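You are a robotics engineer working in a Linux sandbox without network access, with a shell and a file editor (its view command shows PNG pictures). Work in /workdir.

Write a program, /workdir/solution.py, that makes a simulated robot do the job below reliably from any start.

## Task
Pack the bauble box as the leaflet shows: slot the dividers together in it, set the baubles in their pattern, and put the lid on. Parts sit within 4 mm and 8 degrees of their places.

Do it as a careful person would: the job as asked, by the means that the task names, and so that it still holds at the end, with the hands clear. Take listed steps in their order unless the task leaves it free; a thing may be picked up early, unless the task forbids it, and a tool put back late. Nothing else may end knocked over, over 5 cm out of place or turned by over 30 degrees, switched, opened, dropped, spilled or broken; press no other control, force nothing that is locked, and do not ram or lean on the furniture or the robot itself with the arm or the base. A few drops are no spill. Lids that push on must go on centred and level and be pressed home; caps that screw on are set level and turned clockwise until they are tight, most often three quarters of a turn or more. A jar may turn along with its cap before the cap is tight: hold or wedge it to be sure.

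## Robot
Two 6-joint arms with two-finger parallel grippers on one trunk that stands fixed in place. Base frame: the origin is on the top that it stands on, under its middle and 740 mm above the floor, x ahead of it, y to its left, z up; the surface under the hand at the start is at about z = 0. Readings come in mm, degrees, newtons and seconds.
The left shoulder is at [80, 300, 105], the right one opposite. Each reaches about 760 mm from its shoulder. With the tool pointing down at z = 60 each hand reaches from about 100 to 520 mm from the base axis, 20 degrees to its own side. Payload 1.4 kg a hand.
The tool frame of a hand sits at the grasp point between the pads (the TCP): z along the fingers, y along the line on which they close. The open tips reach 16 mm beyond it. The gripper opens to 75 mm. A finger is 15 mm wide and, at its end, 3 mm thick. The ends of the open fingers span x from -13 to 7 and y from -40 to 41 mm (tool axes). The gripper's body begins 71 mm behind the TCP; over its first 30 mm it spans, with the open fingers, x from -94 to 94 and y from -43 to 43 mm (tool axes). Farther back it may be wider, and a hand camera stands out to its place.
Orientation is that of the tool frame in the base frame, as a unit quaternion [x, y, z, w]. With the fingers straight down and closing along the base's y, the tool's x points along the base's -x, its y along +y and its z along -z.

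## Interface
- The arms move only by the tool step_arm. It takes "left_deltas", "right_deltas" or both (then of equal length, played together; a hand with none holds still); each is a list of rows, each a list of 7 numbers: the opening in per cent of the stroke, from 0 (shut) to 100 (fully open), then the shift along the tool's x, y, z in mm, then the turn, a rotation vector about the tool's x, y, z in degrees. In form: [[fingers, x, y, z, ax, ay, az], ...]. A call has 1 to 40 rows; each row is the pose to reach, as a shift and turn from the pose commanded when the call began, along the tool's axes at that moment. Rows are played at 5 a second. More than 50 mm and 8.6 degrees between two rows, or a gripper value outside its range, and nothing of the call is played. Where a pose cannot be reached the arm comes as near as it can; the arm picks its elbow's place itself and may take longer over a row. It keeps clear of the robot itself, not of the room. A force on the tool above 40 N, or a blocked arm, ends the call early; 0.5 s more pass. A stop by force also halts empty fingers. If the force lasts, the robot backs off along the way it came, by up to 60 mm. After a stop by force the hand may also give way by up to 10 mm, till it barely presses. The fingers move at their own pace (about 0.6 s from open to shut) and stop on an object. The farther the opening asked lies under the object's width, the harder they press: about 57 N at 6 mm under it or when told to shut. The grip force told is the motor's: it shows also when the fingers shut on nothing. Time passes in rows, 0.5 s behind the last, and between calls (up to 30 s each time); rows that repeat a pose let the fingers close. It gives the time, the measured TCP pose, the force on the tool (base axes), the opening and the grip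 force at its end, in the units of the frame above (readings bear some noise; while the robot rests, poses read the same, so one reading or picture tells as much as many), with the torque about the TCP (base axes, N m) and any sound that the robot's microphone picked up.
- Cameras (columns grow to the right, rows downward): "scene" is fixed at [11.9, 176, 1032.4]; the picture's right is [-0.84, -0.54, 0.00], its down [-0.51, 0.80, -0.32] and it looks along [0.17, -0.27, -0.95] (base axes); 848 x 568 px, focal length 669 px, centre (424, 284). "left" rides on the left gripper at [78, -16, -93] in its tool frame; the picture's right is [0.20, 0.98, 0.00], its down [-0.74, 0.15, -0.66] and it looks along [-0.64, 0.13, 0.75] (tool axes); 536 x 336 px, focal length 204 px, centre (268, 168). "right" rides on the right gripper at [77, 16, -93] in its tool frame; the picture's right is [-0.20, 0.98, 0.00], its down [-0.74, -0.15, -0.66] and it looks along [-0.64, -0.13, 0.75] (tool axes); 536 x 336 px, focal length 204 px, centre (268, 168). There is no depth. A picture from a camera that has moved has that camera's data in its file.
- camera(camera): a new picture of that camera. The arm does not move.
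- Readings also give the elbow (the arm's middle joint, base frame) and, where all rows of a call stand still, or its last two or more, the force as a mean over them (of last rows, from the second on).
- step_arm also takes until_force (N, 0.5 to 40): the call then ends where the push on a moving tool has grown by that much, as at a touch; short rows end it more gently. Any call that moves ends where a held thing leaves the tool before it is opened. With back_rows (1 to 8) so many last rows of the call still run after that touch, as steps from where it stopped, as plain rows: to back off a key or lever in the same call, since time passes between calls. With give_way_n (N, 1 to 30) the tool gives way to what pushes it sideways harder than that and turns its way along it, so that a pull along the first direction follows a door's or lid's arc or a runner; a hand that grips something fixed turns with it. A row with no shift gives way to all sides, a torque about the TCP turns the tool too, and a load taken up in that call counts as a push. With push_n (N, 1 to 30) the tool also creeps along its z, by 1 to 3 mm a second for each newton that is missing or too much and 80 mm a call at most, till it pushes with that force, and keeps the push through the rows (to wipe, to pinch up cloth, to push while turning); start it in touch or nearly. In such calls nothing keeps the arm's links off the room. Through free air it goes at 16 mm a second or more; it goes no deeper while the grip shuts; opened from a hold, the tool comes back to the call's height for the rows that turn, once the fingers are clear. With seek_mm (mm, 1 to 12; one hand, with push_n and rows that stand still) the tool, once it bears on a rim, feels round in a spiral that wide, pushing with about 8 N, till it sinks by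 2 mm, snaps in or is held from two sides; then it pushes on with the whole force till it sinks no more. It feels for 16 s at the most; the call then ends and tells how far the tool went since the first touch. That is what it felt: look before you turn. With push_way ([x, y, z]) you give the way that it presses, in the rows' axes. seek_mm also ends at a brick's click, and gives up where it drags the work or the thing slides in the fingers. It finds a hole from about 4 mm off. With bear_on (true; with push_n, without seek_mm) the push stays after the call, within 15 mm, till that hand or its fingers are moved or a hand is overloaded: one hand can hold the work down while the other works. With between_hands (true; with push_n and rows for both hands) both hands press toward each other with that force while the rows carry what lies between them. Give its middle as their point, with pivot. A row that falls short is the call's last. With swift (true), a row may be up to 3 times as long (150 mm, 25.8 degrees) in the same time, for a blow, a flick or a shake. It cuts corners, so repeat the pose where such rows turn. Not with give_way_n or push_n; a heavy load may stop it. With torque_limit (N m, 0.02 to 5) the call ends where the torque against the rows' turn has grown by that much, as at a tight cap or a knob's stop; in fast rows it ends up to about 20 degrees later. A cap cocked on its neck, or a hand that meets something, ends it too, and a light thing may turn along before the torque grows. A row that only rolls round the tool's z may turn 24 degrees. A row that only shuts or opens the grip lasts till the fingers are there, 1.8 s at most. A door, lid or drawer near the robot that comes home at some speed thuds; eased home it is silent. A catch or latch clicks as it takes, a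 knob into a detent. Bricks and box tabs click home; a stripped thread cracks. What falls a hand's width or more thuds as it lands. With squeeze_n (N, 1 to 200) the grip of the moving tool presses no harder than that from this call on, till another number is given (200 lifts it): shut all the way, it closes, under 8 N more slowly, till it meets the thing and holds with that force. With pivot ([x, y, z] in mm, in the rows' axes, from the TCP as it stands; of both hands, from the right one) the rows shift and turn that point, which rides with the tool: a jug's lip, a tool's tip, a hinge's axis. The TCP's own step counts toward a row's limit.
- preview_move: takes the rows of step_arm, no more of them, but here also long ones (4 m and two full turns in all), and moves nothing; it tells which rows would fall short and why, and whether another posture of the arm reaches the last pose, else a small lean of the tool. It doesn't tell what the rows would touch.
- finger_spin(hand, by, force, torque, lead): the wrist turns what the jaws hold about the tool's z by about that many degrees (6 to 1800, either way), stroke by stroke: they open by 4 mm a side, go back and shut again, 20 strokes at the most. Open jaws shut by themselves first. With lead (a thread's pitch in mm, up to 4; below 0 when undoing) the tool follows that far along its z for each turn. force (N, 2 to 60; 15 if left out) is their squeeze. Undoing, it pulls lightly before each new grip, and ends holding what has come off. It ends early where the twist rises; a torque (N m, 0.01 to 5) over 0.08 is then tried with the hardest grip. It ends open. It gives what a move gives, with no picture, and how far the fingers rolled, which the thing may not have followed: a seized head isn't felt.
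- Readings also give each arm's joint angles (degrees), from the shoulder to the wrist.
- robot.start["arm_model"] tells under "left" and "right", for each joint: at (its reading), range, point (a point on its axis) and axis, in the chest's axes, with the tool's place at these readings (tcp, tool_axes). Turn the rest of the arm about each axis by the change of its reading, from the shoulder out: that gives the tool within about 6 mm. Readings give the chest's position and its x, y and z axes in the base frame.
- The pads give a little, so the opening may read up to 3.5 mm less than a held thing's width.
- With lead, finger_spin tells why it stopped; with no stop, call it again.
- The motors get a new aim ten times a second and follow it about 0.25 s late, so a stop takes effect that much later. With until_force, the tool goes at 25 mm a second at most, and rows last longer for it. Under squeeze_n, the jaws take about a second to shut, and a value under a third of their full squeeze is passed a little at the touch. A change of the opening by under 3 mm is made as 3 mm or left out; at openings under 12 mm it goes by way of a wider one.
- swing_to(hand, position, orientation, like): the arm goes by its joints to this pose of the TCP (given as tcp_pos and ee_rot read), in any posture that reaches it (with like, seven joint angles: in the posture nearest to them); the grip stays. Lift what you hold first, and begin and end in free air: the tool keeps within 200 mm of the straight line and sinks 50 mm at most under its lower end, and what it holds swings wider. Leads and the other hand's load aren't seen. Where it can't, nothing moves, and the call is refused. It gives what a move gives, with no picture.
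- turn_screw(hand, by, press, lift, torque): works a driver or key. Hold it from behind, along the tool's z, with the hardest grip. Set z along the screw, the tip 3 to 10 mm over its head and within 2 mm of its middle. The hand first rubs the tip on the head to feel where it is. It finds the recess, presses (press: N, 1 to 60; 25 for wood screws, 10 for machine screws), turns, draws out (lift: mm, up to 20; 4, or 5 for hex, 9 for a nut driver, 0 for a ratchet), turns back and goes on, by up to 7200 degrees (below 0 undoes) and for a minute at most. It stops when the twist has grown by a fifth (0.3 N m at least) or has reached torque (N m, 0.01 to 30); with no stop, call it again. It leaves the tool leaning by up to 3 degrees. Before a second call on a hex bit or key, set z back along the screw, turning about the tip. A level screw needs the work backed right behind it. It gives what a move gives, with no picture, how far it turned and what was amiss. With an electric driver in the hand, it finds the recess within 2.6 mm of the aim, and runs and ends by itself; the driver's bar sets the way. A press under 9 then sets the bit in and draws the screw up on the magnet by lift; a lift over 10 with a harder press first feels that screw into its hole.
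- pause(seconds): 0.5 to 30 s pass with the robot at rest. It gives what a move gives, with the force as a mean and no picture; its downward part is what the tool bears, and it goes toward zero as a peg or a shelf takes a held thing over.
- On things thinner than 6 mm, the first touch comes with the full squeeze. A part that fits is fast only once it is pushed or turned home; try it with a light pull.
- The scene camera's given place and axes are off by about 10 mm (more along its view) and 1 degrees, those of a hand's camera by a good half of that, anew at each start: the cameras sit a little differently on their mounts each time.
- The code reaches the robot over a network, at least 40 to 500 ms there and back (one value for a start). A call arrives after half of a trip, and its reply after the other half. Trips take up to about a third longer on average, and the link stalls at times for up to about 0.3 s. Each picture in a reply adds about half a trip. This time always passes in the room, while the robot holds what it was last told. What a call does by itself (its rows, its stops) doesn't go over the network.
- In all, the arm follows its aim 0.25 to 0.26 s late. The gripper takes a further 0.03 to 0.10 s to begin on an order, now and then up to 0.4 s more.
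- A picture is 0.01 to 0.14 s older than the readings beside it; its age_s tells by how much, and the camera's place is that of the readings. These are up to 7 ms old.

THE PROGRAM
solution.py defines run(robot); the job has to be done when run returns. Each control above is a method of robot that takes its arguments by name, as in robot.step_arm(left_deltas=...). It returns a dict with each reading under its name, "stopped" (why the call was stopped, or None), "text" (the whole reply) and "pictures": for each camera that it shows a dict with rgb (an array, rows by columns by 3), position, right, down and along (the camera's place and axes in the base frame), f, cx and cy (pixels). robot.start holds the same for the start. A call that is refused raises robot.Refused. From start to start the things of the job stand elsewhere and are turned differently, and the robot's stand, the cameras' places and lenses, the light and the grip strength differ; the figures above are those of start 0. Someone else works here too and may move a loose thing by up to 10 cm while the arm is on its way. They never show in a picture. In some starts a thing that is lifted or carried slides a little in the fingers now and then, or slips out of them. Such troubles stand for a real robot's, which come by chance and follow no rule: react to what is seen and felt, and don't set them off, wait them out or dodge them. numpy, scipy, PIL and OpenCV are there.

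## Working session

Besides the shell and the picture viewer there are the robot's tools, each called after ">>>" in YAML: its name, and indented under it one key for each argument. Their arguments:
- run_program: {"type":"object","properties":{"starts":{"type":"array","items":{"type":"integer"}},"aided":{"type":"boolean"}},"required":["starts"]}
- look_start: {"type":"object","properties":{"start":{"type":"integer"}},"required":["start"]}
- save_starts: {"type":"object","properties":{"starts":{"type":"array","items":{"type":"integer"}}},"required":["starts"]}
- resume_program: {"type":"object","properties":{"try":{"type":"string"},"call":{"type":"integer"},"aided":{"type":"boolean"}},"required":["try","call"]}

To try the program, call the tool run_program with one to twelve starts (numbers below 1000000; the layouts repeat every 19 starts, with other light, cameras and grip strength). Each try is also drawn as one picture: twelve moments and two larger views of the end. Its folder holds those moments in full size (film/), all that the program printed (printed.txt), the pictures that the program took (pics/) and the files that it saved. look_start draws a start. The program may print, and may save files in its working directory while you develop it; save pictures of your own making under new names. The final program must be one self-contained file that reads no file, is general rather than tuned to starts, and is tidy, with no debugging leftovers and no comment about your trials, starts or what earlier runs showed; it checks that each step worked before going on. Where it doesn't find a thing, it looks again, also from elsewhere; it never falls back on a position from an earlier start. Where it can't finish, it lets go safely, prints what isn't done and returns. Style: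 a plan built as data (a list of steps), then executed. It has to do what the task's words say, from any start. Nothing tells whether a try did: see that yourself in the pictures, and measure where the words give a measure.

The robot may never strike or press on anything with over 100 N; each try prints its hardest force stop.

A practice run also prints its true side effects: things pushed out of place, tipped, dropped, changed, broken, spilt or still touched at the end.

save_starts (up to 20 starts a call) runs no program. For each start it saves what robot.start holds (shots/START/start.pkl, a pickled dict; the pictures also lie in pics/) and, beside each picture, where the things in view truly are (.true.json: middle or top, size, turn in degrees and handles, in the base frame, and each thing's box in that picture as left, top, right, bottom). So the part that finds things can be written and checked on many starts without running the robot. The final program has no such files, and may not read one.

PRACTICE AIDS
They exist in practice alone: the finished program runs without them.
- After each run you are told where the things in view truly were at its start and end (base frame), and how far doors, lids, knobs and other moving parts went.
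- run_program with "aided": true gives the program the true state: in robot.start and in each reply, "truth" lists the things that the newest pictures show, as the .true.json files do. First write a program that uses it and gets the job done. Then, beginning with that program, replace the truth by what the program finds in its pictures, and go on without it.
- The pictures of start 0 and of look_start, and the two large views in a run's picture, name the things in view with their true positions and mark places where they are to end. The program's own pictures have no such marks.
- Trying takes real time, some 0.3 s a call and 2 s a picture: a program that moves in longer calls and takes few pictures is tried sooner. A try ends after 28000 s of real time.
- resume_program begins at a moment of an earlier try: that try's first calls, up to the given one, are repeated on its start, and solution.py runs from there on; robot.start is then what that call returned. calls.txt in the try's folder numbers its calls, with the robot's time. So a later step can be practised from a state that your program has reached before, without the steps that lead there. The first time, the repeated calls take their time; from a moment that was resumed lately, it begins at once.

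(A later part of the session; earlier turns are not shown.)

>>> run_program:
  starts: [50,51,52,53,54,55,56,64,68,73,61,63]
  aided: true

```text
start 50: the program ran to its end; ended at 865 s after 477 calls; force stops 0; side effects: none; picture: runs/029_start50/film.png
truly, at the start (base frame, mm): bauble box middle [272.0, 119.0, 27.0], turned -51.0 degrees; red divider middle [411.0, 365.0, 26.0], turned -90.0 degrees; red divider middle [459.0, 365.0, 26.0], turned -90.0 degrees; green divider middle [412.0, -120.0, 26.0], turned -90.0 degrees; green divider middle [460.0, -120.0, 26.0], turned -90.0 degrees; silver bauble middle [136.0, -201.0, 17.0], turned 107.0 degrees; gold bauble middle [152.0, -32.0, 21.0], turned 128.0 degrees; gold bauble middle [145.0, -114.0, 21.0], turned 112.0 degrees; gold bauble middle [470.0, -273.0, 18.0], turned 125.0 degrees; gold bauble middle [292.0, -56.0, 33.0], turned -90.0 degrees; red bauble middle [292.0, -120.0, 33.0], turned -90.0 degrees; red bauble middle [354.0, -56.0, 33.0], turned -90.0 degrees; red bauble middle [292.0, -184.0, 33.0], turned -90.0 degrees; red bauble middle [354.0, -120.0, 33.0], turned -90.0 degrees; window lid middle [274.0, 456.0, 37.0], turned 8.0 degrees; parts board middle [339.0, 365.0, 8.0], turned -90.0 degrees
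truly, at the end (base frame, mm): bauble box middle [269.0, 121.0, 27.0], turned -52.0 degrees; red divider middle [288.0, 134.0, 24.0], turned 128.0 degrees; red divider middle [251.0, 106.0, 24.0], turned 128.0 degrees; green divider middle [284.0, 102.0, 24.0], turned -142.0 degrees; green divider middle [255.0, 138.0, 24.0], turned -142.0 degrees; silver bauble middle [269.0, 122.0, 25.0], turned -40.0 degrees; gold bauble middle [240.0, 158.0, 25.0], turned 156.0 degrees; gold bauble middle [299.0, 84.0, 25.0], turned 149.0 degrees; gold bauble middle [305.0, 151.0, 25.0], turned -130.0 degrees; gold bauble middle [233.0, 91.0, 25.0], turned -83.0 degrees; red bauble middle [262.0, 55.0, 25.0], turned -73.0 degrees; red bauble middle [204.0, 129.0, 25.0], turned -62.0 degrees; red bauble middle [276.0, 187.0, 25.0], turned -52.0 degrees; red bauble middle [335.0, 114.0, 25.0], turned -62.0 degrees; window lid middle [270.0, 121.0, 58.0], turned -52.0 degrees; parts board middle [339.0, 365.0, 8.0], turned -90.0 degrees
The box is packed.
end t 865.1 pics 111

start 51: the program ran to its end; ended at 906 s after 494 calls; force stops 0; side effects: none; picture: runs/029_start51/film.png
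truly, at the start (base frame, mm): bauble box middle [341.0, 234.0, 27.0], turned 111.0 degrees; red divider middle [429.0, 470.0, 26.0], turned -87.0 degrees; red divider middle [477.0, 473.0, 26.0], turned -87.0 degrees; green divider middle [421.0, -59.0, 26.0], turned -89.0 degrees; green divider middle [469.0, -58.0, 26.0], turned -89.0 degrees; silver bauble middle [172.0, -94.0, 21.0], turned -64.0 degrees; gold bauble middle [162.0, -29.0, 21.0], turned -62.0 degrees; gold bauble middle [239.0, -61.0, 33.0], turned -89.0 degrees; gold bauble middle [363.0, -123.0, 33.0], turned -89.0 degrees; gold bauble middle [300.0, 4.0, 33.0], turned -89.0 degrees; red bauble middle [301.0, -60.0, 33.0], turned -89.0 degrees; red bauble middle [362.0, 5.0, 33.0], turned -89.0 degrees; red bauble middle [301.0, -124.0, 33.0], turned -89.0 degrees; red bauble middle [363.0, -59.0, 33.0], turned -89.0 degrees; window lid middle [269.0, 558.0, 33.0], turned -75.0 degrees; parts board middle [357.0, 466.0, 8.0], turned -87.0 degrees
truly, at the end (base frame, mm): bauble box middle [333.0, 230.0, 27.0], turned 112.0 degrees; red divider middle [354.0, 238.0, 24.0], turned 112.0 degrees; red divider middle [311.0, 222.0, 24.0], turned 112.0 degrees; green divider middle [341.0, 209.0, 24.0], turned 21.0 degrees; green divider middle [324.0, 252.0, 24.0], turned 21.0 degrees; silver bauble middle [333.0, 229.0, 25.0], turned -14.0 degrees; gold bauble middle [289.0, 213.0, 25.0], turned -16.0 degrees; gold bauble middle [349.0, 185.0, 25.0], turned -36.0 degrees; gold bauble middle [374.0, 247.0, 25.0], turned -50.0 degrees; gold bauble middle [316.0, 274.0, 25.0], turned -49.0 degrees; red bauble middle [305.0, 171.0, 25.0], turned -61.0 degrees; red bauble middle [271.0, 257.0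, 25.0], turned -56.0 degrees; red bauble middle [357.0, 291.0, 25.0], turned -28.0 degrees; red bauble middle [394.0, 203.0, 25.0], turned -58.0 degrees; window lid middle [333.0, 230.0, 58.0], turned -158.0 degrees; parts board middle [357.0, 466.0, 8.0], turned -87.0 degrees
the left arm stopped: out of reach
silver bauble in the middle: no silver bauble is to be found
The box is packed.
end t 905.7 pics 130

start 52: the program ran to its end; ended at 571 s after 409 calls; force stops 0; side effects: none; picture: runs/029_start52/film.png
truly, at the start (base frame, mm): bauble box middle [326.0, 212.0, 27.0], turned 29.0 degrees; red divider middle [426.0, 465.0, 26.0], turned -92.0 degrees; red divider middle [474.0, 463.0, 26.0], turned -92.0 degrees; green divider middle [416.0, -51.0, 26.0], turned -89.0 degrees; green divider middle [464.0, -51.0, 26.0], turned -89.0 degrees; silver bauble middle [234.0, -118.0, 33.0], turned -89.0 degrees; gold bauble middle [166.0, -8.0, 21.0], turned -114.0 degrees; gold bauble middle [146.0, -119.0, 21.0], turned -124.0 degrees; gold bauble middle [358.0, -116.0, 33.0], turned -89.0 degrees; gold bauble middle [295.0, 11.0, 33.0], turned -89.0 degrees; red bauble middle [296.0, -53.0, 33.0], turned -89.0 degrees; red bauble middle [357.0, 12.0, 33.0], turned -89.0 degrees; red bauble middle [296.0, -117.0, 33.0], turned -89.0 degrees; red bauble middle [358.0, -52.0, 33.0], turned -89.0 degrees; window lid middle [285.0, 560.0, 34.0], turned 161.0 degrees; parts board middle [354.0, 468.0, 8.0], turned -92.0 degrees
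truly, at the end (base frame, mm): bauble box middle [325.0, 214.0, 27.0], turned 29.0 degrees; red divider middle [336.0, 194.0, 24.0], turned -151.0 degrees; red divider middle [314.0, 234.0, 24.0], turned -151.0 degrees; green divider middle [305.0, 203.0, 24.0], turned -61.0 degrees; green divider middle [345.0, 225.0, 24.0], turned -61.0 degrees; silver bauble middle [324.0, 214.0, 25.0], turned -40.0 degrees; gold bauble middle [301.0, 254.0, 25.0], turned -55.0 degrees; gold bauble middle [347.0, 173.0, 25.0], turned -64.0 degrees; gold bauble middle [284.0, 191.0, 25.0], turned -91.0 degrees; gold bauble middle [365.0, 237.0, 25.0], turned -51.0 degrees; red bauble middle [258.0, 232.0, 25.0], turned -62.0 degrees; red bauble middle [342.0, 278.0, 25.0], turned -38.0 degrees; red bauble middle [389.0, 195.0, 25.0], turned -51.0 degrees; red bauble middle [306.0, 149.0, 25.0], turned -91.0 degrees; window lid middle [325.0, 214.0, 58.0], turned 119.0 degrees; parts board middle [354.0, 468.0, 8.0], turned -92.0 degrees
The box is packed.
end t 570.6 pics 92

start 53: the program ran to its end; ended at 881 s after 600 calls; force stops 0; side effects: none; picture: runs/029_start53/film.png
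truly, at the start (base frame, mm): bauble box middle [369.0, 133.0, 27.0], turned -171.0 degrees; red divider middle [405.0, 382.0, 26.0], turned -76.0 degrees; red divider middle [452.0, 394.0, 26.0], turned -76.0 degrees; green divider middle [422.0, -117.0, 26.0], turned -92.0 degrees; green divider middle [470.0, -119.0, 26.0], turned -92.0 degrees; silver bauble middle [148.0, -163.0, 21.0], turned -68.0 degrees; gold bauble middle [243.0, -45.0, 33.0], turned -92.0 degrees; gold bauble middle [187.0, -31.0, 21.0], turned -132.0 degrees; gold bauble middle [362.0, -178.0, 33.0], turned -92.0 degrees; gold bauble middle [305.0, -48.0, 33.0], turned -92.0 degrees; red bauble middle [367.0, -50.0, 33.0], turned -92.0 degrees; red bauble middle [329.0, -269.0, 17.0], turned 57.0 degrees; red bauble middle [399.0, -274.0, 17.0], turned -20.0 degrees; window lid middle [265.0, 344.0, 37.0], turned 33.0 degrees; parts board middle [335.0, 366.0, 8.0], turned -76.0 degrees; parts board middle [350.0, -114.0, 8.0], turned -92.0 degrees
truly, at the end (base frame, mm): bauble box middle [370.0, 131.0, 27.0], turned -171.0 degrees; red divider middle [374.0, 108.0, 24.0], turned 9.0 degrees; red divider middle [367.0, 154.0, 24.0], turned 9.0 degrees; green divider middle [348.0, 128.0, 24.0], turned -81.0 degrees; green divider middle [393.0, 135.0, 24.0], turned -81.0 degrees; silver bauble middle [371.0, 131.0, 25.0], turned 11.0 degrees; gold bauble middle [365.0, 178.0, 25.0], turned -55.0 degrees; gold bauble middle [324.0, 125.0, 25.0], turned -92.0 degrees; gold bauble middle [379.0, 85.0, 25.0], turned -63.0 degrees; gold bauble middle [417.0, 139.0, 25.0], turned -63.0 degrees; red bauble middle [318.0, 171.0, 25.0], turned -64.0 degrees; red bauble middle [412.0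, 185.0, 25.0], turned -53.0 degrees; red bauble middle [423.0, 92.0, 25.0], turned 93.0 degrees; red bauble middle [331.0, 79.0, 25.0], turned -141.0 degrees; window lid middle [371.0, 131.0, 58.0], turned 9.0 degrees; parts board middle [335.0, 366.0, 8.0], turned -76.0 degrees
red bauble in the third corner: no hand can take the red bauble to its place
The box is packed.
end t 881.5 pics 136

start 54: the program ran to its end; ended at 711 s after 411 calls; force stops 0; side effects: none; picture: runs/029_start54/film.png
truly, at the start (base frame, mm): bauble box middle [270.0, 130.0, 27.0], turned 58.0 degrees; red divider middle [374.0, 398.0, 26.0], turned -92.0 degrees; red divider middle [421.0, 396.0, 26.0], turned -92.0 degrees; green divider middle [376.0, -93.0, 26.0], turned -88.0 degrees; green divider middle [424.0, -92.0, 26.0], turned -88.0 degrees; silver bauble middle [116.0, -161.0, 21.0], turned -128.0 degrees; gold bauble middle [192.0, -35.0, 33.0], turned -88.0 degrees; gold bauble middle [97.0, 3.0, 21.0], turned 30.0 degrees; gold bauble middle [254.0, -33.0, 33.0], turned -88.0 degrees; red bauble middle [256.0, -97.0, 33.0], turned -88.0 degrees; red bauble middle [316.0, -31.0, 33.0], turned -88.0 degrees; red bauble middle [258.0, -161.0, 33.0], turned -88.0 degrees; red bauble middle [318.0, -95.0, 33.0], turned -88.0 degrees; window lid middle [218.0, 404.0, 37.0], turned -167.0 degrees; parts board middle [302.0, 400.0, 8.0], turned -92.0 degrees; box leaflet middle [566.0, 179.0, 133.0], turned -90.0 degrees
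truly, at the end (base frame, mm): bauble box middle [268.0, 130.0, 27.0], turned 58.0 degrees; red divider middle [287.0, 118.0, 24.0], turned -123.0 degrees; red divider middle [249.0, 143.0, 24.0], turned -123.0 degrees; green divider middle [255.0, 111.0, 24.0], turned 147.0 degrees; green divider middle [281.0, 150.0, 24.0], turned -33.0 degrees; silver bauble middle [268.0, 132.0, 25.0], turned -111.0 degrees; gold bauble middle [227.0, 156.0, 25.0], turned -60.0 degrees; gold bauble middle [243.0, 90.0, 25.0], turned 146.0 degrees; gold bauble middle [309.0, 106.0, 25.0], turned -60.0 degrees; gold bauble middle [294.0, 170.0, 25.0], turned -62.0 degrees; red bauble middle [203.0, 118.0, 25.0], turned -62.0 degrees; red bauble middle [252.0, 194.0, 25.0], turned -58.0 degrees; red bauble middle [333.0, 145.0, 25.0], turned -60.0 degrees; red bauble middle [284.0, 65.0, 25.0], turned -72.0 degrees; window lid middle [268.0, 129.0, 58.0], turned 148.0 degrees; parts board middle [301.0, 400.0, 8.0], turned -92.0 degrees
The box is packed.
end t 710.6 pics 97

start 55: the program ran to its end; ended at 904 s after 570 calls; force stops 0; side effects: none; picture: runs/029_start55/film.png
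truly, at the start (base frame, mm): bauble box middle [271.0, 139.0, 27.0], turned -17.0 degrees; red divider middle [426.0, 385.0, 26.0], turned -87.0 degrees; red divider middle [473.0, 387.0, 26.0], turned -87.0 degrees; green divider middle [412.0, -120.0, 26.0], turned -90.0 degrees; green divider middle [460.0, -120.0, 26.0], turned -90.0 degrees; silver bauble middle [173.0, -160.0, 21.0], turned -8.0 degrees; gold bauble middle [146.0, -232.0, 21.0], turned 61.0 degrees; gold bauble middle [153.0, -26.0, 21.0], turned -169.0 degrees; gold bauble middle [468.0, 34.0, 17.0], turned -154.0 degrees; gold bauble middle [292.0, -56.0, 33.0], turned -90.0 degrees; red bauble middle [325.0, 32.0, 17.0], turned -180.0 degrees; red bauble middle [354.0, -56.0, 33.0], turned -90.0 degrees; red bauble middle [379.0, -276.0, 17.0], turned -40.0 degrees; red bauble middle [354.0, -120.0, 33.0], turned -90.0 degrees; window lid middle [285.0, 461.0, 36.0], turned -131.0 degrees; parts board middle [354.0, 381.0, 8.0], turned -87.0 degrees
truly, at the end (base frame, mm): bauble box middle [271.0, 139.0, 27.0], turned -16.0 degrees; red divider middle [278.0, 161.0, 24.0], turned 164.0 degrees; red divider middle [265.0, 117.0, 24.0], turned -16.0 degrees; green divider middle [293.0, 133.0, 24.0], turned -107.0 degrees; green divider middle [249.0, 145.0, 24.0], turned -107.0 degrees; silver bauble middle [272.0, 139.0, 25.0], turned 25.0 degrees; gold bauble middle [284.0, 183.0, 25.0], turned 134.0 degrees; gold bauble middle [226.0, 152.0, 25.0], turned -131.0 degrees; gold bauble middle [315.0, 125.0, 25.0], turned 154.0 degrees; gold bauble middle [259.0, 93.0, 25.0], turned -87.0 degrees; red bauble middle [214.0, 107.0, 25.0], turned 161.0 degrees; red bauble middle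 [301.0, 80.0, 25.0], turned -80.0 degrees; red bauble middle [239.0, 197.0, 25.0], turned -121.0 degrees; red bauble middle [328.0, 171.0, 25.0], turned -68.0 degrees; window lid middle [271.0, 139.0, 58.0], turned 163.0 degrees; parts board middle [354.0, 381.0, 8.0], turned -87.0 degrees
gold bauble at the third side: the gold bauble doesn't lie as it did
The box is packed.
end t 903.8 pics 136

start 56: the program ran to its end; ended at 699 s after 451 calls; force stops 0; side effects: none; picture: runs/029_start56/film.png
truly, at the start (base frame, mm): bauble box middle [321.0, 178.0, 27.0], turned -162.0 degrees; red divider middle [366.0, 408.0, 26.0], turned -88.0 degrees; red divider middle [414.0, 410.0, 26.0], turned -88.0 degrees; green divider middle [362.0, -70.0, 26.0], turned -90.0 degrees; green divider middle [410.0, -70.0, 26.0], turned -90.0 degrees; silver bauble middle [180.0, -134.0, 33.0], turned -90.0 degrees; gold bauble middle [124.0, -29.0, 21.0], turned -19.0 degrees; gold bauble middle [97.0, -102.0, 21.0], turned -11.0 degrees; gold bauble middle [304.0, -134.0, 33.0], turned -90.0 degrees; gold bauble middle [239.0, -68.0, 33.0], turned 141.0 degrees; red bauble middle [297.0, -228.0, 17.0], turned -54.0 degrees; red bauble middle [304.0, -6.0, 33.0], turned -90.0 degrees; red bauble middle [242.0, -134.0, 33.0], turned -90.0 degrees; red bauble middle [304.0, -70.0, 33.0], turned -90.0 degrees; window lid middle [253.0, 371.0, 37.0], turned -174.0 degrees; parts board middle [294.0, 406.0, 8.0], turned -88.0 degrees
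truly, at the end (base frame, mm): bauble box middle [321.0, 177.0, 27.0], turned -163.0 degrees; red divider middle [327.0, 155.0, 24.0], turned -163.0 degrees; red divider middle [313.0, 199.0, 24.0], turned -163.0 degrees; green divider middle [298.0, 170.0, 24.0], turned -73.0 degrees; green divider middle [343.0, 184.0, 24.0], turned -72.0 degrees; silver bauble middle [320.0, 177.0, 25.0], turned -43.0 degrees; gold bauble middle [306.0, 222.0, 25.0], turned 38.0 degrees; gold bauble middle [334.0, 132.0, 25.0], turned 49.0 degrees; gold bauble middle [276.0, 163.0, 25.0], turned -93.0 degrees; gold bauble middle [365.0, 191.0, 25.0], turned 88.0 degrees; red bauble middle [379.0, 146.0, 25.0], turned -132.0 degrees; red bauble middle [350.0, 235.0, 25.0], turned -53.0 degrees; red bauble middle [289.0, 118.0, 25.0], turned -82.0 degrees; red bauble middle [260.0, 208.0, 25.0], turned -63.0 degrees; window lid middle [321.0, 177.0, 58.0], turned 107.0 degrees; parts board middle [294.0, 406.0, 8.0], turned -88.0 degrees
The box is packed.
end t 698.8 pics 112

start 64: the program ran to its end; ended at 713 s after 463 calls; force stops 0; side effects: none; picture: runs/029_start64/film.png
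truly, at the start (base frame, mm): bauble box middle [317.0, 126.0, 27.0], turned -9.0 degrees; red divider middle [417.0, 384.0, 26.0], turned -93.0 degrees; red divider middle [465.0, 381.0, 26.0], turned -93.0 degrees; green divider middle [412.0, -120.0, 26.0], turned -90.0 degrees; green divider middle [460.0, -120.0, 26.0], turned -90.0 degrees; silver bauble middle [166.0, -232.0, 21.0], turned 159.0 degrees; gold bauble middle [137.0, -165.0, 21.0], turned 84.0 degrees; gold bauble middle [169.0, -57.0, 21.0], turned 126.0 degrees; gold bauble middle [354.0, -184.0, 33.0], turned -90.0 degrees; gold bauble middle [292.0, -56.0, 33.0], turned -90.0 degrees; red bauble middle [446.0, -264.0, 18.0], turned -180.0 degrees; red bauble middle [291.0, -123.0, 33.0], turned 0.0 degrees; red bauble middle [292.0, -184.0, 33.0], turned -90.0 degrees; red bauble middle [354.0, -120.0, 33.0], turned -90.0 degrees; window lid middle [261.0, 338.0, 37.0], turned 110.0 degrees; parts board middle [345.0, 388.0, 8.0], turned -93.0 degrees
truly, at the end (base frame, mm): bauble box middle [315.0, 123.0, 27.0], turned -10.0 degrees; red divider middle [318.0, 145.0, 24.0], turned 170.0 degrees; red divider middle [311.0, 100.0, 24.0], turned 170.0 degrees; green divider middle [338.0, 118.0, 24.0], turned -100.0 degrees; green divider middle [292.0, 127.0, 24.0], turned -100.0 degrees; silver bauble middle [314.0, 123.0, 25.0], turned -152.0 degrees; gold bauble middle [324.0, 169.0, 25.0], turned 106.0 degrees; gold bauble middle [307.0, 77.0, 25.0], turned 157.0 degrees; gold bauble middle [362.0, 115.0, 25.0], turned -49.0 degrees; gold bauble middle [268.0, 132.0, 25.0], turned -71.0 degrees; red bauble middle [276.0, 178.0, 25.0], turned -51.0 degrees; red bauble middle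 [259.0, 83.0, 25.0], turned -19.0 degrees; red bauble middle [368.0, 162.0, 25.0], turned -49.0 degrees; red bauble middle [354.0, 70.0, 25.0], turned -60.0 degrees; window lid middle [315.0, 123.0, 58.0], turned 80.0 degrees; parts board middle [345.0, 388.0, 8.0], turned -93.0 degrees
The box is packed.
end t 712.7 pics 105

start 68: the program ran to its end; ended at 321 s after 168 calls; force stops 0; side effects: none; picture: runs/029_start68/film.png
truly, at the start (base frame, mm): bauble box middle [261.0, 35.0, 27.0], turned 75.0 degrees; red divider middle [402.0, 289.0, 26.0], turned -100.0 degrees; red divider middle [449.0, 280.0, 26.0], turned -100.0 degrees; green divider middle [412.0, -220.0, 26.0], turned -90.0 degrees; green divider middle [460.0, -220.0, 26.0], turned -90.0 degrees; silver bauble middle [142.0, -327.0, 21.0], turned -100.0 degrees; gold bauble middle [230.0, -156.0, 33.0], turned -90.0 degrees; gold bauble middle [156.0, -201.0, 21.0], turned -38.0 degrees; gold bauble middle [354.0, -284.0, 33.0], turned -90.0 degrees; gold bauble middle [292.0, -156.0, 33.0], turned -90.0 degrees; red bauble middle [449.0, -61.0, 17.0], turned -162.0 degrees; red bauble middle [292.0, -284.0, 33.0], turned -90.0 degrees; red bauble middle [394.0, -387.0, 17.0], turned -127.0 degrees; window lid middle [288.0, 366.0, 37.0], turned 113.0 degrees; parts board middle [331.0, 301.0, 8.0], turned -100.0 degrees; parts board middle [340.0, -220.0, 8.0], turned -90.0 degrees
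truly, at the end (base frame, mm): bauble box middle [261.0, 35.0, 27.0], turned 75.0 degrees; red divider middle [402.0, 289.0, 26.0], turned -100.0 degrees; red divider middle [449.0, 280.0, 26.0], turned -100.0 degrees; green divider middle [412.0, -220.0, 26.0], turned -90.0 degrees; green divider middle [460.0, -220.0, 26.0], turned -90.0 degrees; silver bauble middle [142.0, -327.0, 21.0], turned -100.0 degrees; gold bauble middle [230.0, -156.0, 33.0], turned -90.0 degrees; gold bauble middle [156.0, -201.0, 21.0], turned -38.0 degrees; gold bauble middle [354.0, -284.0, 33.0], turned -90.0 degrees; gold bauble middle [292.0, -156.0, 33.0], turned -90.0 degrees; red bauble middle [292.0, -220.0, 33.0], turned -90.0 degrees; red bauble middle [449.0, -61.0, 17.0], turned -162.0 degrees; red bauble middle [292.0, -284.0, 33.0], turned -90.0 degrees; red bauble middle [394.0, -387.0, 17.0], turned -127.0 degrees; window lid middle [288.0, 366.0, 37.0], turned 113.0 degrees; parts board middle [331.0, 301.0, 8.0], turned -100.0 degrees
the right camera didn't find the box
the right camera didn't find the box
the right camera didn't find the box
Not done: red divider in the first guides; red divider in the second guides; green divider in the first notches; green divider in the second notches; silver bauble in the middle; gold bauble at the first side; gold bauble at the second side; gold bauble at the third side; gold bauble at the fourth side; red bauble in the first corner; red bauble in the second corner; red bauble in the third corner; red bauble in the fourth corner; pink lid on the box
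end t 321.2 pics 76

start 73: the program ran to its end; ended at 581 s after 399 calls; force stops 0; side effects: none; picture: runs/029_start73/film.png
truly, at the start (base frame, mm): bauble box middle [270.0, 130.0, 27.0], turned 58.0 degrees; red divider middle [374.0, 398.0, 26.0], turned -92.0 degrees; red divider middle [421.0, 396.0, 26.0], turned -92.0 degrees; green divider middle [376.0, -93.0, 26.0], turned -88.0 degrees; green divider middle [424.0, -92.0, 26.0], turned -88.0 degrees; silver bauble middle [116.0, -161.0, 21.0], turned -128.0 degrees; gold bauble middle [192.0, -35.0, 33.0], turned -88.0 degrees; gold bauble middle [97.0, 3.0, 21.0], turned 30.0 degrees; gold bauble middle [254.0, -33.0, 33.0], turned -88.0 degrees; red bauble middle [256.0, -97.0, 33.0], turned -88.0 degrees; red bauble middle [316.0, -31.0, 33.0], turned -88.0 degrees; red bauble middle [258.0, -161.0, 33.0], turned -88.0 degrees; red bauble middle [318.0, -95.0, 33.0], turned -88.0 degrees; window lid middle [218.0, 404.0, 37.0], turned -167.0 degrees; parts board middle [302.0, 400.0, 8.0], turned -92.0 degrees; box leaflet middle [566.0, 179.0, 133.0], turned -90.0 degrees
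truly, at the end (base frame, mm): bauble box middle [268.0, 130.0, 27.0], turned 58.0 degrees; red divider middle [288.0, 118.0, 24.0], turned -122.0 degrees; red divider middle [249.0, 143.0, 24.0], turned -122.0 degrees; green divider middle [255.0, 111.0, 24.0], turned 148.0 degrees; green divider middle [281.0, 150.0, 24.0], turned -32.0 degrees; silver bauble middle [269.0, 133.0, 25.0], turned -111.0 degrees; gold bauble middle [228.0, 155.0, 25.0], turned -60.0 degrees; gold bauble middle [243.0, 89.0, 25.0], turned 146.0 degrees; gold bauble middle [309.0, 106.0, 25.0], turned -60.0 degrees; gold bauble middle [292.0, 170.0, 25.0], turned -65.0 degrees; red bauble middle [201.0, 115.0, 25.0], turned -62.0 degrees; red bauble middle [251.0, 195.0, 25.0], turned -61.0 degrees; red bauble middle [331.0, 146.0, 25.0], turned -61.0 degrees; red bauble middle [285.0, 66.0, 25.0], turned -71.0 degrees; window lid middle [269.0, 130.0, 58.0], turned 148.0 degrees; parts board middle [302.0, 400.0, 8.0], turned -92.0 degrees
The box is packed.
end t 581.4 pics 94

start 61: the program ran to its end; ended at 673 s after 441 calls; force stops 0; side effects: none; picture: runs/029_start61/film.png
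truly, at the start (base frame, mm): bauble box middle [340.0, 195.0, 27.0], turned -63.0 degrees; red divider middle [430.0, 467.0, 26.0], turned -89.0 degrees; red divider middle [478.0, 467.0, 26.0], turned -89.0 degrees; green divider middle [421.0, -56.0, 26.0], turned -90.0 degrees; green divider middle [469.0, -56.0, 26.0], turned -90.0 degrees; silver bauble middle [144.0, 10.0, 21.0], turned 8.0 degrees; gold bauble middle [167.0, -87.0, 21.0], turned 53.0 degrees; gold bauble middle [167.0, 71.0, 21.0], turned -47.0 degrees; gold bauble middle [363.0, -121.0, 33.0], turned -90.0 degrees; gold bauble middle [301.0, 7.0, 33.0], turned -90.0 degrees; red bauble middle [423.0, 108.0, 17.0], turned 90.0 degrees; red bauble middle [363.0, 7.0, 33.0], turned -90.0 degrees; red bauble middle [301.0, -121.0, 33.0], turned -90.0 degrees; red bauble middle [363.0, -57.0, 33.0], turned -90.0 degrees; window lid middle [274.0, 470.0, 37.0], turned -176.0 degrees; parts board middle [358.0, 466.0, 8.0], turned -89.0 degrees
truly, at the end (base frame, mm): bauble box middle [340.0, 194.0, 27.0], turned -63.0 degrees; red divider middle [360.0, 205.0, 24.0], turned 117.0 degrees; red divider middle [319.0, 184.0, 24.0], turned 117.0 degrees; green divider middle [350.0, 174.0, 24.0], turned 27.0 degrees; green divider middle [330.0, 215.0, 24.0], turned 27.0 degrees; silver bauble middle [341.0, 195.0, 25.0], turned 58.0 degrees; gold bauble middle [381.0, 215.0, 25.0], turned 111.0 degrees; gold bauble middle [318.0, 236.0, 25.0], turned 0.0 degrees; gold bauble middle [361.0, 153.0, 25.0], turned -65.0 degrees; gold bauble middle [299.0, 174.0, 25.0], turned -65.0 degrees; red bauble middle [276.0, 216.0, 25.0], turned -134.0 degrees; red bauble middle [319.0, 132.0, 25.0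], turned -96.0 degrees; red bauble middle [358.0, 258.0, 25.0], turned -13.0 degrees; red bauble middle [401.0, 174.0, 25.0], turned -63.0 degrees; window lid middle [340.0, 194.0, 58.0], turned 117.0 degrees; parts board middle [358.0, 466.0, 8.0], turned -89.0 degrees
The box is packed.
end t 672.7 pics 103

start 63: the program ran to its end; ended at 725 s after 441 calls; force stops 0; side effects: none; picture: runs/029_start63/film.png
truly, at the start (base frame, mm): bauble box middle [308.0, 183.0, 27.0], turned 79.0 degrees; red divider middle [423.0, 467.0, 26.0], turned -86.0 degrees; red divider middle [470.0, 470.0, 26.0], turned -86.0 degrees; green divider middle [412.0, -20.0, 26.0], turned -90.0 degrees; green divider middle [460.0, -20.0, 26.0], turned -90.0 degrees; silver bauble middle [142.0, -9.0, 21.0], turned -45.0 degrees; gold bauble middle [147.0, -98.0, 21.0], turned -6.0 degrees; gold bauble middle [153.0, 56.0, 21.0], turned -10.0 degrees; gold bauble middle [302.0, -172.0, 17.0], turned -180.0 degrees; gold bauble middle [292.0, 44.0, 33.0], turned -90.0 degrees; red bauble middle [292.0, -20.0, 33.0], turned -90.0 degrees; red bauble middle [354.0, 44.0, 33.0], turned -90.0 degrees; red bauble middle [292.0, -84.0, 33.0], turned -90.0 degrees; red bauble middle [354.0, -20.0, 33.0], turned -90.0 degrees; window lid middle [309.0, 369.0, 37.0], turned -83.0 degrees; parts board middle [351.0, 461.0, 8.0], turned -86.0 degrees
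truly, at the end (base frame, mm): bauble box middle [304.0, 184.0, 27.0], turned 80.0 degrees; red divider middle [326.0, 181.0, 24.0], turned -100.0 degrees; red divider middle [281.0, 189.0, 24.0], turned -100.0 degrees; green divider middle [299.0, 162.0, 24.0], turned -10.0 degrees; green divider middle [308.0, 208.0, 24.0], turned -10.0 degrees; silver bauble middle [304.0, 185.0, 25.0], turned 6.0 degrees; gold bauble middle [295.0, 139.0, 25.0], turned 45.0 degrees; gold bauble middle [258.0, 193.0, 25.0], turned 29.0 degrees; gold bauble middle [350.0, 176.0, 25.0], turned 11.0 degrees; gold bauble middle [313.0, 230.0, 25.0], turned -65.0 degrees; red bauble middle [249.0, 147.0, 25.0], turned -72.0 degrees; red bauble middle [264.0, 239.0, 25.0], turned -69.0 degrees; red bauble middle [357.0, 222.0, 25.0], turned -41.0 degrees; red bauble middle [341.0, 130.0, 25.0], turned -71.0 degrees; window lid middle [304.0, 185.0, 58.0], turned -100.0 degrees; parts board middle [351.0, 461.0, 8.0], turned -86.0 degrees
The box is packed.
end t 724.4 pics 105
```

```bash
cd /workdir && head -120 runs/029_start68/dev.txt | cut -c1-220; cat src/dev.py | sed -n 1,125p | cut -c1-260
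```

```text
 129.5 #63 p28 leaflet 450.0 left edge 580.0
 129.5 #63 p28 PRINT the right camera didn't find the box
 222.3 #115 p52 leaflet 450.0 left edge 580.0
 222.3 #115 p52 PRINT the right camera didn't find the box
 316.6 #167 p76 leaflet 450.0 left edge 580.0
 316.6 #167 p76 PRINT the right camera didn't find the box
 321.2 #168 p76 PRINT Not done: red divider in the first guides; red divider in the second guides; green divider in the first notches; green divider in the second notches; silver bauble in the middle; gold bauble at the 


import pickle, time, builtins, traceback
np.set_printoptions(precision=1, suppress=True, linewidth=200)
_log = None; LAST = {}
def log(*a):
    builtins.print(f'{SPY.t:6.1f} #{SPY.n} p{SPY.pics}', *a, file=_log); _log.flush()
class Keeper(pickle.Pickler):
    def persistent_id(s, o):
        if o is SPY or o is SPY._r: return 'robot'
        if isinstance(o, type) and globals().get(o.__name__) is o: return 'G:' + o.__name__
        if isinstance(o, Step): return f'S:{PLAN.index(o)}'
        if callable(o) and not isinstance(o, type) and getattr(o, '__name__', '') == 'misses_of': return 'none'
def print(*a):
    builtins.print(*a); log('PRINT', *a)
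    try: Keeper(open(f'state{SPY.n}.pkl', 'wb')).dump(SPY.W)
    except Exception as e: log('nodump', repr(e))
class Spy:
    """development only: logs every call"""
    def __init__(s, robot):
        s._r, s.start, s.Refused = robot, robot.start, robot.Refused
        s.truth, s.t, s.last = robot.start.get('truth'), robot.start['t'], robot.start
        s.f = open('log.pkl', 'wb'); s.calls = open('moves.pkl', 'wb'); s.n = 0; s.tags = []; s.W = None; s.pics = 0
    def __getattr__(s, name):
        def call(**kw):
            r = getattr(s._r, name)(**kw); s.n += 1; tag = '/'.join(s.tags[-2:])
            s.t = r.get('t', s.t)
            if name == 'camera':
                s.truth = r.get('truth'); c = kw['camera']; a = s.W.arms.get(c)
                pickle.dump(dict(tag=tag, cam=c, call=s.n, pic=r['pictures'][c], truth=s.truth, read=a and a.read, slack=a and a.slack, tool=a and a.pose,
                    camera=a and a.pose @ a.mount, given=a and a.given_mount, opening=a and a.opening, box=s.W.box,
                    held=a and a.held and (a.held.thing.name, a.held.in_hand)), s.f); s.f.flush(); s.pics += 1
            elif name != 'preview_move':
                s.last = r
                pickle.dump((s.n, name, tag, kw, {k: v for k, v in r.items() if k not in ('pictures', 'truth')}), s.calls); s.calls.flush()
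                extra = [l for l in r['text'].split('\n') if l and not l.startswith(('left_', 'right_', 'chest', 't:', 'stops so far', 'head pan')) and 'joints allow' not in l]
                if extra or r.get('stopped'): log('   !', r.get('stopped'), *extra)
            return r
        return call
def true_of(thing, pose):
    T = [t for t in SPY.truth or [] if thing.NAME in t['name'] and 'box' not in t['name'] and (thing.NAME == 'lid' or thing.colour in t['name'])]
    if not T: return ''
    c = apply(pose, [0, 0, {'divider': 20, 'bauble': 3, 'lid': 21}[thing.NAME]])
    t = min(T, key=lambda t: np.linalg.norm(t['centre'] - c))
    yaw = '' if thing.NAME == 'bauble' else f" dyaw {wrap(yaw_of(pose) - t['yaw'], 90):.1f}"
    return f"| est-true {c - t['centre']} tilt {angle_between(pose[:3, 2], UP):.0f}/{t['tilt']}{yaw}"
def in_box(thing, place):
    B = [t for t in SPY.truth or [] if t['name'] == 'bauble box']
    if not B: return ''
    yaw = yaw_of(SPY.W.box); box = flat_pose(*B[0]['centre'][:2], 0, yaw + wrap(B[0]['yaw'] - yaw, 90))
    return 'SLOT' + true_of(thing, box @ place)
def spy_on(owner, name, after=None, tag=True):
    f = owner[name] if isinstance(owner, dict) else getattr(owner, name)
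    def g(*a, **k):
        if tag: SPY.tags.append(name)
        r = 'EXC'
        try:
            r = f(*a, **k); return r
        finally:
            if tag: SPY.tags.pop()
            if after:
                try: after(r, *a, **k)
                except Exception as e: log('devlog', name, repr(e))
    if isinstance(owner, dict): owner[name] = g
    else: setattr(owner, name, g)
def _box(r, W, view, **k):
    B = [t for t in SPY.truth or [] if t['name'] == 'bauble box']
    if r is None: log('    box not seen')
    elif not B or np.linalg.norm(r[:2, 3] - B[0]['centre'][:2]) > 2 or abs(r[2, 3]) > 1.5: log('    box', r[:3, 3], f'yaw {yaw_of(r):.1f} tilt {angle_between(r[:3, 2], UP):.1f} lanes {W.lanes:.1f}', *[(t['centre'], t['yaw']) for t in B])
def _held(r, g):
    p = g.arm.pose @ g.in_hand; t = g.thing; x = ''
    if t.NAME == 'divider': x = f"fit {None if LAST.get('seen') is None else offset_from(g.in_hand, LAST['seen'])}"
    log('    held', f'open {g.arm.opening}', g.in_hand[:3, 3], true_of(t, p), x)
def _line(r, arm, *poses, **k):
    if SPY.tags[-1:] and SPY.tags[-1] in ('slide_home', 'wiggle', 'come_down') and np.abs(arm.pose[:3, 3] - poses[-1][:3, 3]).max() > 3.5: log('      line', SPY.tags[-1], f'z {poses[-1][2, 3]:.0f} miss', arm.pose[:3, 3] - poses[-1][:3, 3], offset_from(poses[-1
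_run = run
def run(robot):
    global SPY, _log
    _log = open('dev.txt', 'w'); SPY = Spy(robot); G = globals()
    init = World.__init__
    def init2(W, *a): SPY.W = W; init(W, *a)
    World.__init__ = init2
    spy_on(G, 'fit_held_divider', lambda r, *a: LAST.update(seen=r), False); spy_on(Sphere, '__init__', lambda r, s, *a, **k: LAST.update(sphere=s), False)
    spy_on(G, 'best_axis', lambda r, e: LAST.update(axis=f'{angle_between(r, UP):.0f} ev {e.max():.1f}'), False)
    spy_on(World, 'calibrate'); spy_on(World, 'search')
    spy_on(World, 'survey', lambda r, W: [log('known', t.name, t.place, true_of(t, t.pose)) for t in W.loose] + [log('leaflet', W.leaflet_foot, 'left edge', W.left_edge)])
    spy_on(World, 'see_box', _box, False)
    spy_on(World, 'inspect', lambda r, W, t: log('  inspect', t.name, r, t.place, true_of(t, t.pose)))
    spy_on(G, 'pick', lambda r, W, g: log('  pick', r, g.arm.side, g.thing.name, f'cost {g.cost:.0f} rel {angle_between(g.in_hand[:3, 2], -UP):.0f} open {g.arm.opening}', g.arm.joints))
    spy_on(Grasp, 'look', _held, False)
    spy_on(G, 'bring_over', lambda r, W, g, p: log('  over', r is not None, g.arm.joints)); spy_on(G, 'put_down', lambda r, *a: log('  put_down', r))
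    spy_on(G, 'roll_back', lambda r, *a: log('  roll_back', r)); spy_on(G, 'relay', lambda r, *a: log('  relay', r)); spy_on(G, 'come_down', lambda r, arm, pose, *a: log('     down', arm.pose[:3, 3] - pose[:3, 3]))
    spy_on(G, 'empty_dimple', lambda r, v, d: log('    dimple', d, r))
    spy_on(G, 'slide_home', lambda r, *a: log('  slide_home', r)); spy_on(G, 'wiggle'); spy_on(Arm, 'line', _line, False)
    spy_on(Arm, 'press', lambda r, arm, *a: log('      press', r[:3, 3], 'after', arm.pose[:3, 3]))
    for K in (Divider, Bauble, Lid):
        spy_on(K, 'refit', lambda r, t, W, v: log('    refit', r, t.place, true_of(t, t.pose), f'raw {angle_between(best_axis(t.evidence), UP):.0f} ev {t.evidence.max():.2f} ' + ' '.join(f'{getattr(LAST["sphere"], k):.2f}' for k in ('sight', 'support', 'filled
        spy_on(K, 'sits', lambda r, t, W, p: log('  sits', r, LAST.get('axis') if t.NAME == 'bauble' else t.place, in_box(t, p)))
    def stop(r, W, s):
        if SPY.pics > 220: raise SystemError('too long')
    _note = World.note
    def note(W, v): stop(0, 0, 0); _note(W, v)
    World.note = note
    spy_on(G, 'do', lambda r, W, s: log('STEP', s.name, r)); spy_on(World, 'box_stays', lambda r, W, v: log('    stays', r)); spy_on(G, 'recover', lambda r, *a, **k: log('  recover', r))
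    if robot.start['t'] > 50:
        def resumed(W):
            W.calibrate(); T = {}
            for arm in W.arms.values():
                W.go(arm, np.array([10.0, 0, 95, 70, 90, 0])); arm.look(); T.update({(t['name'], tuple(t['centre'])): t for t in SPY.truth})
            SPY.camera(camera='scene'); T.update({(t['name'], tuple(t['centre'])): t for t in SPY.truth})
            B = [t for t in T.values() if t['name'] == 'bauble box'][0]; W.box = flat_pose(*B['centre'][:2], 0, B['yaw']); W.lanes = 1.0
            for step in PLAN:
                c = apply(W.box @ step.place, [0, 0, {'divider': 20, 'bauble': 3, 'lid': 21}[step.kind.NAME]])
                if any(step.kind.NAME in t['name'] and 'box' not in t['name'] and np.linalg.norm(c - t['centre']) < 6 for t in T.values()):
                    W.packed[step] = step.kind(step.colour, W.box @ step.place, 1.0); W.done.add(step)
            for t in json.load(open(f"/workdir/shots/{int(os.getcwd().split('start')[-1].split('_')[0]) % 19}/pics/000_scene.true.json"))['things']:
                if 'divider' in t['name']: W.loose.append(Divider(t['name'].split()[0], flat_pose(*t['centre'][:2], 6, t['yaw'])))
            W.place_board('red'); W.place_board('green'); W.loose = []
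            log('resumed with', len(W.packed), W.boards.keys()); W.search(W.all_known, 8)
        import json, os
        World.survey = resumed
    if robot.start['t'] > 50:
        SPY.start = dict(robot.start); SPY.start['pictures'] = {}
        for c in ('left', 'right'):
            r = robot.camera(camera=c); SPY.start['pictures'][c] = r['pictures'][c]
```

```bash
cd /workdir/tmp && cat sheet.py ren.sh lib.py; ls -t t*.py | head -8; cat $(ls -t t*.py | head -1) | head -50; ./ren.sh 029; cat ../src/box.py
```

```text
import pickle,sys,cv2,numpy as np
def sheet(ims,path,cols=3):
    h=max(i.shape[0] for i in ims);w=max(i.shape[1] for i in ims)
    rows=-(-len(ims)//cols)
    out=np.zeros((rows*h,cols*w,3),np.uint8)
    for k,i in enumerate(ims): out[k//cols*h:k//cols*h+i.shape[0],k%cols*w:k%cols*w+i.shape[1]]=i
    cv2.imwrite(path,out)
if __name__=='__main__':
    from lib import loadlog
    log=loadlog(int(sys.argv[1]))
    sel=eval(sys.argv[2]) if len(sys.argv)>2 else range(len(log))
    sc=float(sys.argv[3]) if len(sys.argv)>3 else 1
    ims=[]
    for k in sel:
        e=log[k]; im=cv2.resize(e['pic']['rgb'][...,::-1],(int(536*sc),int(336*sc)),interpolation=cv2.INTER_CUBIC if e['cam']!='scene' else cv2.INTER_AREA)
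        cv2.putText(im,f"{k} {e['tag']}",(4,im.shape[0]-6),0,.6,(0,255,255),2); ims.append(im)
    sheet(ims,'/workdir/tmp/s.png',int(sys.argv[4]) if len(sys.argv)>4 else 3)
#!/bin/bash
# ./ren.sh 021 : links runs/021_startS as runs/21SS (number 21SS) for loadlog
for d in /workdir/runs/$1_start*; do s=${d##*start}; ln -sfn $d /workdir/runs/$((10#$1))$(printf %02d $((s%100)))_l; done
import pickle,json,glob,os,sys
for _f in open('/workdir/src/ORDER').read().split():
    if os.path.exists(f'/workdir/src/{_f}'): exec(compile(open(f'/workdir/src/{_f}').read(),_f,'exec'))
from sheet import sheet
np.set_printoptions(precision=2,suppress=True,linewidth=200)
def start(i): return pickle.load(open(f'/workdir/shots/{i}/start.pkl','rb'))
def truth(i,c='scene'): return json.load(open(f'/workdir/shots/{i}/pics/000_{c}.true.json'))['things']
def loadlog(r,name='log'):
    f=open(glob.glob(f'/workdir/runs/{r:03d}_*/{name}.pkl')[0],'rb'); out=[]
    try:
        while True: out.append(pickle.load(f))
    except (EOFError,pickle.UnpicklingError): pass
    return out[0] if isinstance(out[0],list) else out
def vw(e):
    v=View(e['pic'],e.get('opening') or 75.); v.pose=e['camera']; v.tool=e['tool']; return v
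def bgr(v,s=1): return cv2.resize(np.clip(v.rgb[...,::-1],0,255).astype(np.uint8),None,fx=s,fy=s,interpolation=cv2.INTER_CUBIC)
def dots(im,px,s=1,col=(0,255,255),r=1):
    for p in np.reshape(px,(-1,2)):
        if abs(p).max()<3000: cv2.circle(im,(int(round(((p[0]+.5)*s-.5)*16)),int(round(((p[1]+.5)*s-.5)*16))),r*16,col,-1,cv2.LINE_AA,4)
def label(im,t): cv2.putText(im,str(t),(4,im.shape[0]-6),0,.55,(0,255,255),2); return im
t95.py
t94.py
t93.py
t92.py
t91.py
t90.py
t81.py
t80.py
import re,glob,numpy as np
R=[]
for f in sorted(glob.glob('/workdir/runs/027_start*/dev.txt')):
    for l in open(f):
        m=re.search(r'sits (\w+) (\d+) ev ([\d.]+) SLOT\| est-true \[(.*?)\] tilt \d+/(\d+)',l)
        if m:
            d=np.array(m[4].split(),float); R.append((int(f.split('start')[1][:2]),21.5*np.sin(np.radians(int(m[2]))),np.hypot(*d[:2]),int(m[5]),float(m[3]),m[1]=='True'))
R=np.array(R); np.set_printoptions(precision=1,suppress=True)
u=R[R[:,3]==0]; print(len(u),(u[:,1]-u[:,2]).mean(),(u[:,1]-u[:,2]).std())
print(u[(u[:,1]>2.7)|(u[:,2]>2.9)])


# Seeing the box.

BOX_HALF, BOX_INNER, BOX_HEIGHT, BOX_FLOOR = 72.0, 69.0, 54.0, 4.0
LANE = 23.5


def top_edges(middle, height, weight):
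    """Both edges of the pale tops of four walls that stand so far from the box's middle."""
    edges = []
    for turn in (0, 90, 180, 270):
        for out in (1, -1):
            x = middle + 1.5 * out
            a, b, way = np.array([[x, -66, height], [x, 66, height], [out, 0, 0]]) @ rz(turn).T
            edges.append(Edge(a, b, way, "pale", 1, weight))
    return edges


def wall_blocks():
    blocks = []
    for side in (-1, 1):
        low, high = sorted((side * BOX_INNER, side * BOX_HALF))
        blocks += [[[low, -BOX_HALF, 0], [high, BOX_HALF, BOX_HEIGHT]],
                   [[-BOX_HALF, low, 0], [BOX_HALF, high, BOX_HEIGHT]]]
    return blocks


def find_squares(view, image, z, half, band, count=3):
    """Likely poses of a level square whose border is bright in the image, best first."""
    laid, sight = view.from_above(image, z)
    laid, sight = (cv2.resize(part, None, fx=0.5, fy=0.5, interpolation=cv2.INTER_AREA) for part in (laid, sight))
    reach = int((half + band) * 0.72 / CELL) + 1
    spots = 2 * CELL * np.stack(np.meshgrid(*[np.arange(-reach, reach + 1)] * 2, indexing="ij"), axis=2)
    yaws, scores = np.arange(0.0, 90.0, 7.5), []
    for yaw in yaws:
        beyond = np.abs(spots @ rz(yaw)[:2, :2]).max(axis=2) - half
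        means = []
        for ring in (np.abs(beyond + band / 2 + 1) < band / 2, np.abs(beyond - band / 2 - 3) < band / 2):
            ring = ring.astype(np.float32) / ring.sum()
            means.append([cv2.filter2D(part, -1, ring, borderType=cv2.BORDER_CONSTANT) for part in (laid, sight)])
        (inner, inner_sight), (outer, outer_sight) = means
        scores.append((inner / (inner_sight + 0.02) - outer / (outer_sight + 0.02))
                      * np.sqrt(np.maximum(np.minimum(inner_sight, outer_sight), 0.0)))
    scores, found = np.array(scores), []
    for _ in range(count):
        turn, row, column = np.unravel_index(np.argmax(scores), scores.shape)
        if scores[turn, row, column] < 0.15:
            break
        found.append(flat_pose(*(MAP[0, 0] + CELL * (2 * np.array([row, column]) + 0.5)), z, yaws[turn]))
        scores[:, max(row - 5, 0):row + 6, max(column - 5, 0):column + 6] = 0.0
    return found


def fit_box(view, guess, rough, reaches, divided=False):
    """The box near a guess, or None. A rough view's own pose is not yet calibrated."""
    edges, blocks = top_edges(BOX_HALF - 1.5, BOX_HEIGHT, 1.0), ()
    if divided:
        edges, blocks = edges + top_edges(LANE, BOX_FLOOR + DIVIDER_HEIGHT, 0.5), wall_blocks()
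    spread = [6, 6, 10, 30, 30, 20] if rough else [0.2, 0.2, 10, 30, 30, 0.6]
    fit = Fit(view, inverse(view.pose) @ guess, edges, spread, reaches, view.covered(), blocks)
    sides = fit.hits.reshape(-1, 4, 2).sum(axis=2) >= 10
    if fit.support < (0.65 if rough else 0.55 if divided else 0.45) or fit.hits.sum() < 70:
        return None
    if sides[0].sum() < (3 if rough else 1) or not sides[:, 0::2].any() or not sides[:, 1::2].any():
        return None
    level = angle_between(fit.place[:3, 2], UP) < (12 if rough else 2.5)
    return fit if level and abs(fit.place[2, 3]) < (45 if rough else 6) else None


def find_box(view, rough=False):
    """Searches the whole picture for the box."""
    inside = np.minimum(view.shade("plain") + 0.6 * (view.shade("red") + view.shade("green") + view.shade("gold")), 1)
    fits = []
    for rise in (0, -22, 22) if rough else (0,):
        for square in find_squares(view, inside, BOX_HEIGHT + rise, BOX_HALF, 14.0):
            fits.append(fit_box(view, moved(square, -BOX_HEIGHT * UP), rough, (18, 8, 3, 2)))
            if fits[-1] is not None and fits[-1].support > 0.7:
                return fits[-1]
    return max((fit for fit in fits if fit is not None), key=lambda fit: fit.hits.sum(), default=None)


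def lane_redness(view, place):
    """How red the guides look, if they run across the x of this pose of the box; and how many were in sight."""
    x, lane, side, z = grid((-66.5, 66.5), (-LANE, LANE), (-3.5, 3.5), np.arange(10.0, 40.0, 4.0))
    points = np.c_[x, lane + side, z]
    pixels = view.project(apply(place, points))
    eye = apply(inverse(place), view.pose[:3, 3])
    sight = view.clear(pixels) & ~shadowed(points, eye, wall_blocks())
    return sample(view.shade("red"), pixels)[sight].sum(), sight.sum()
```

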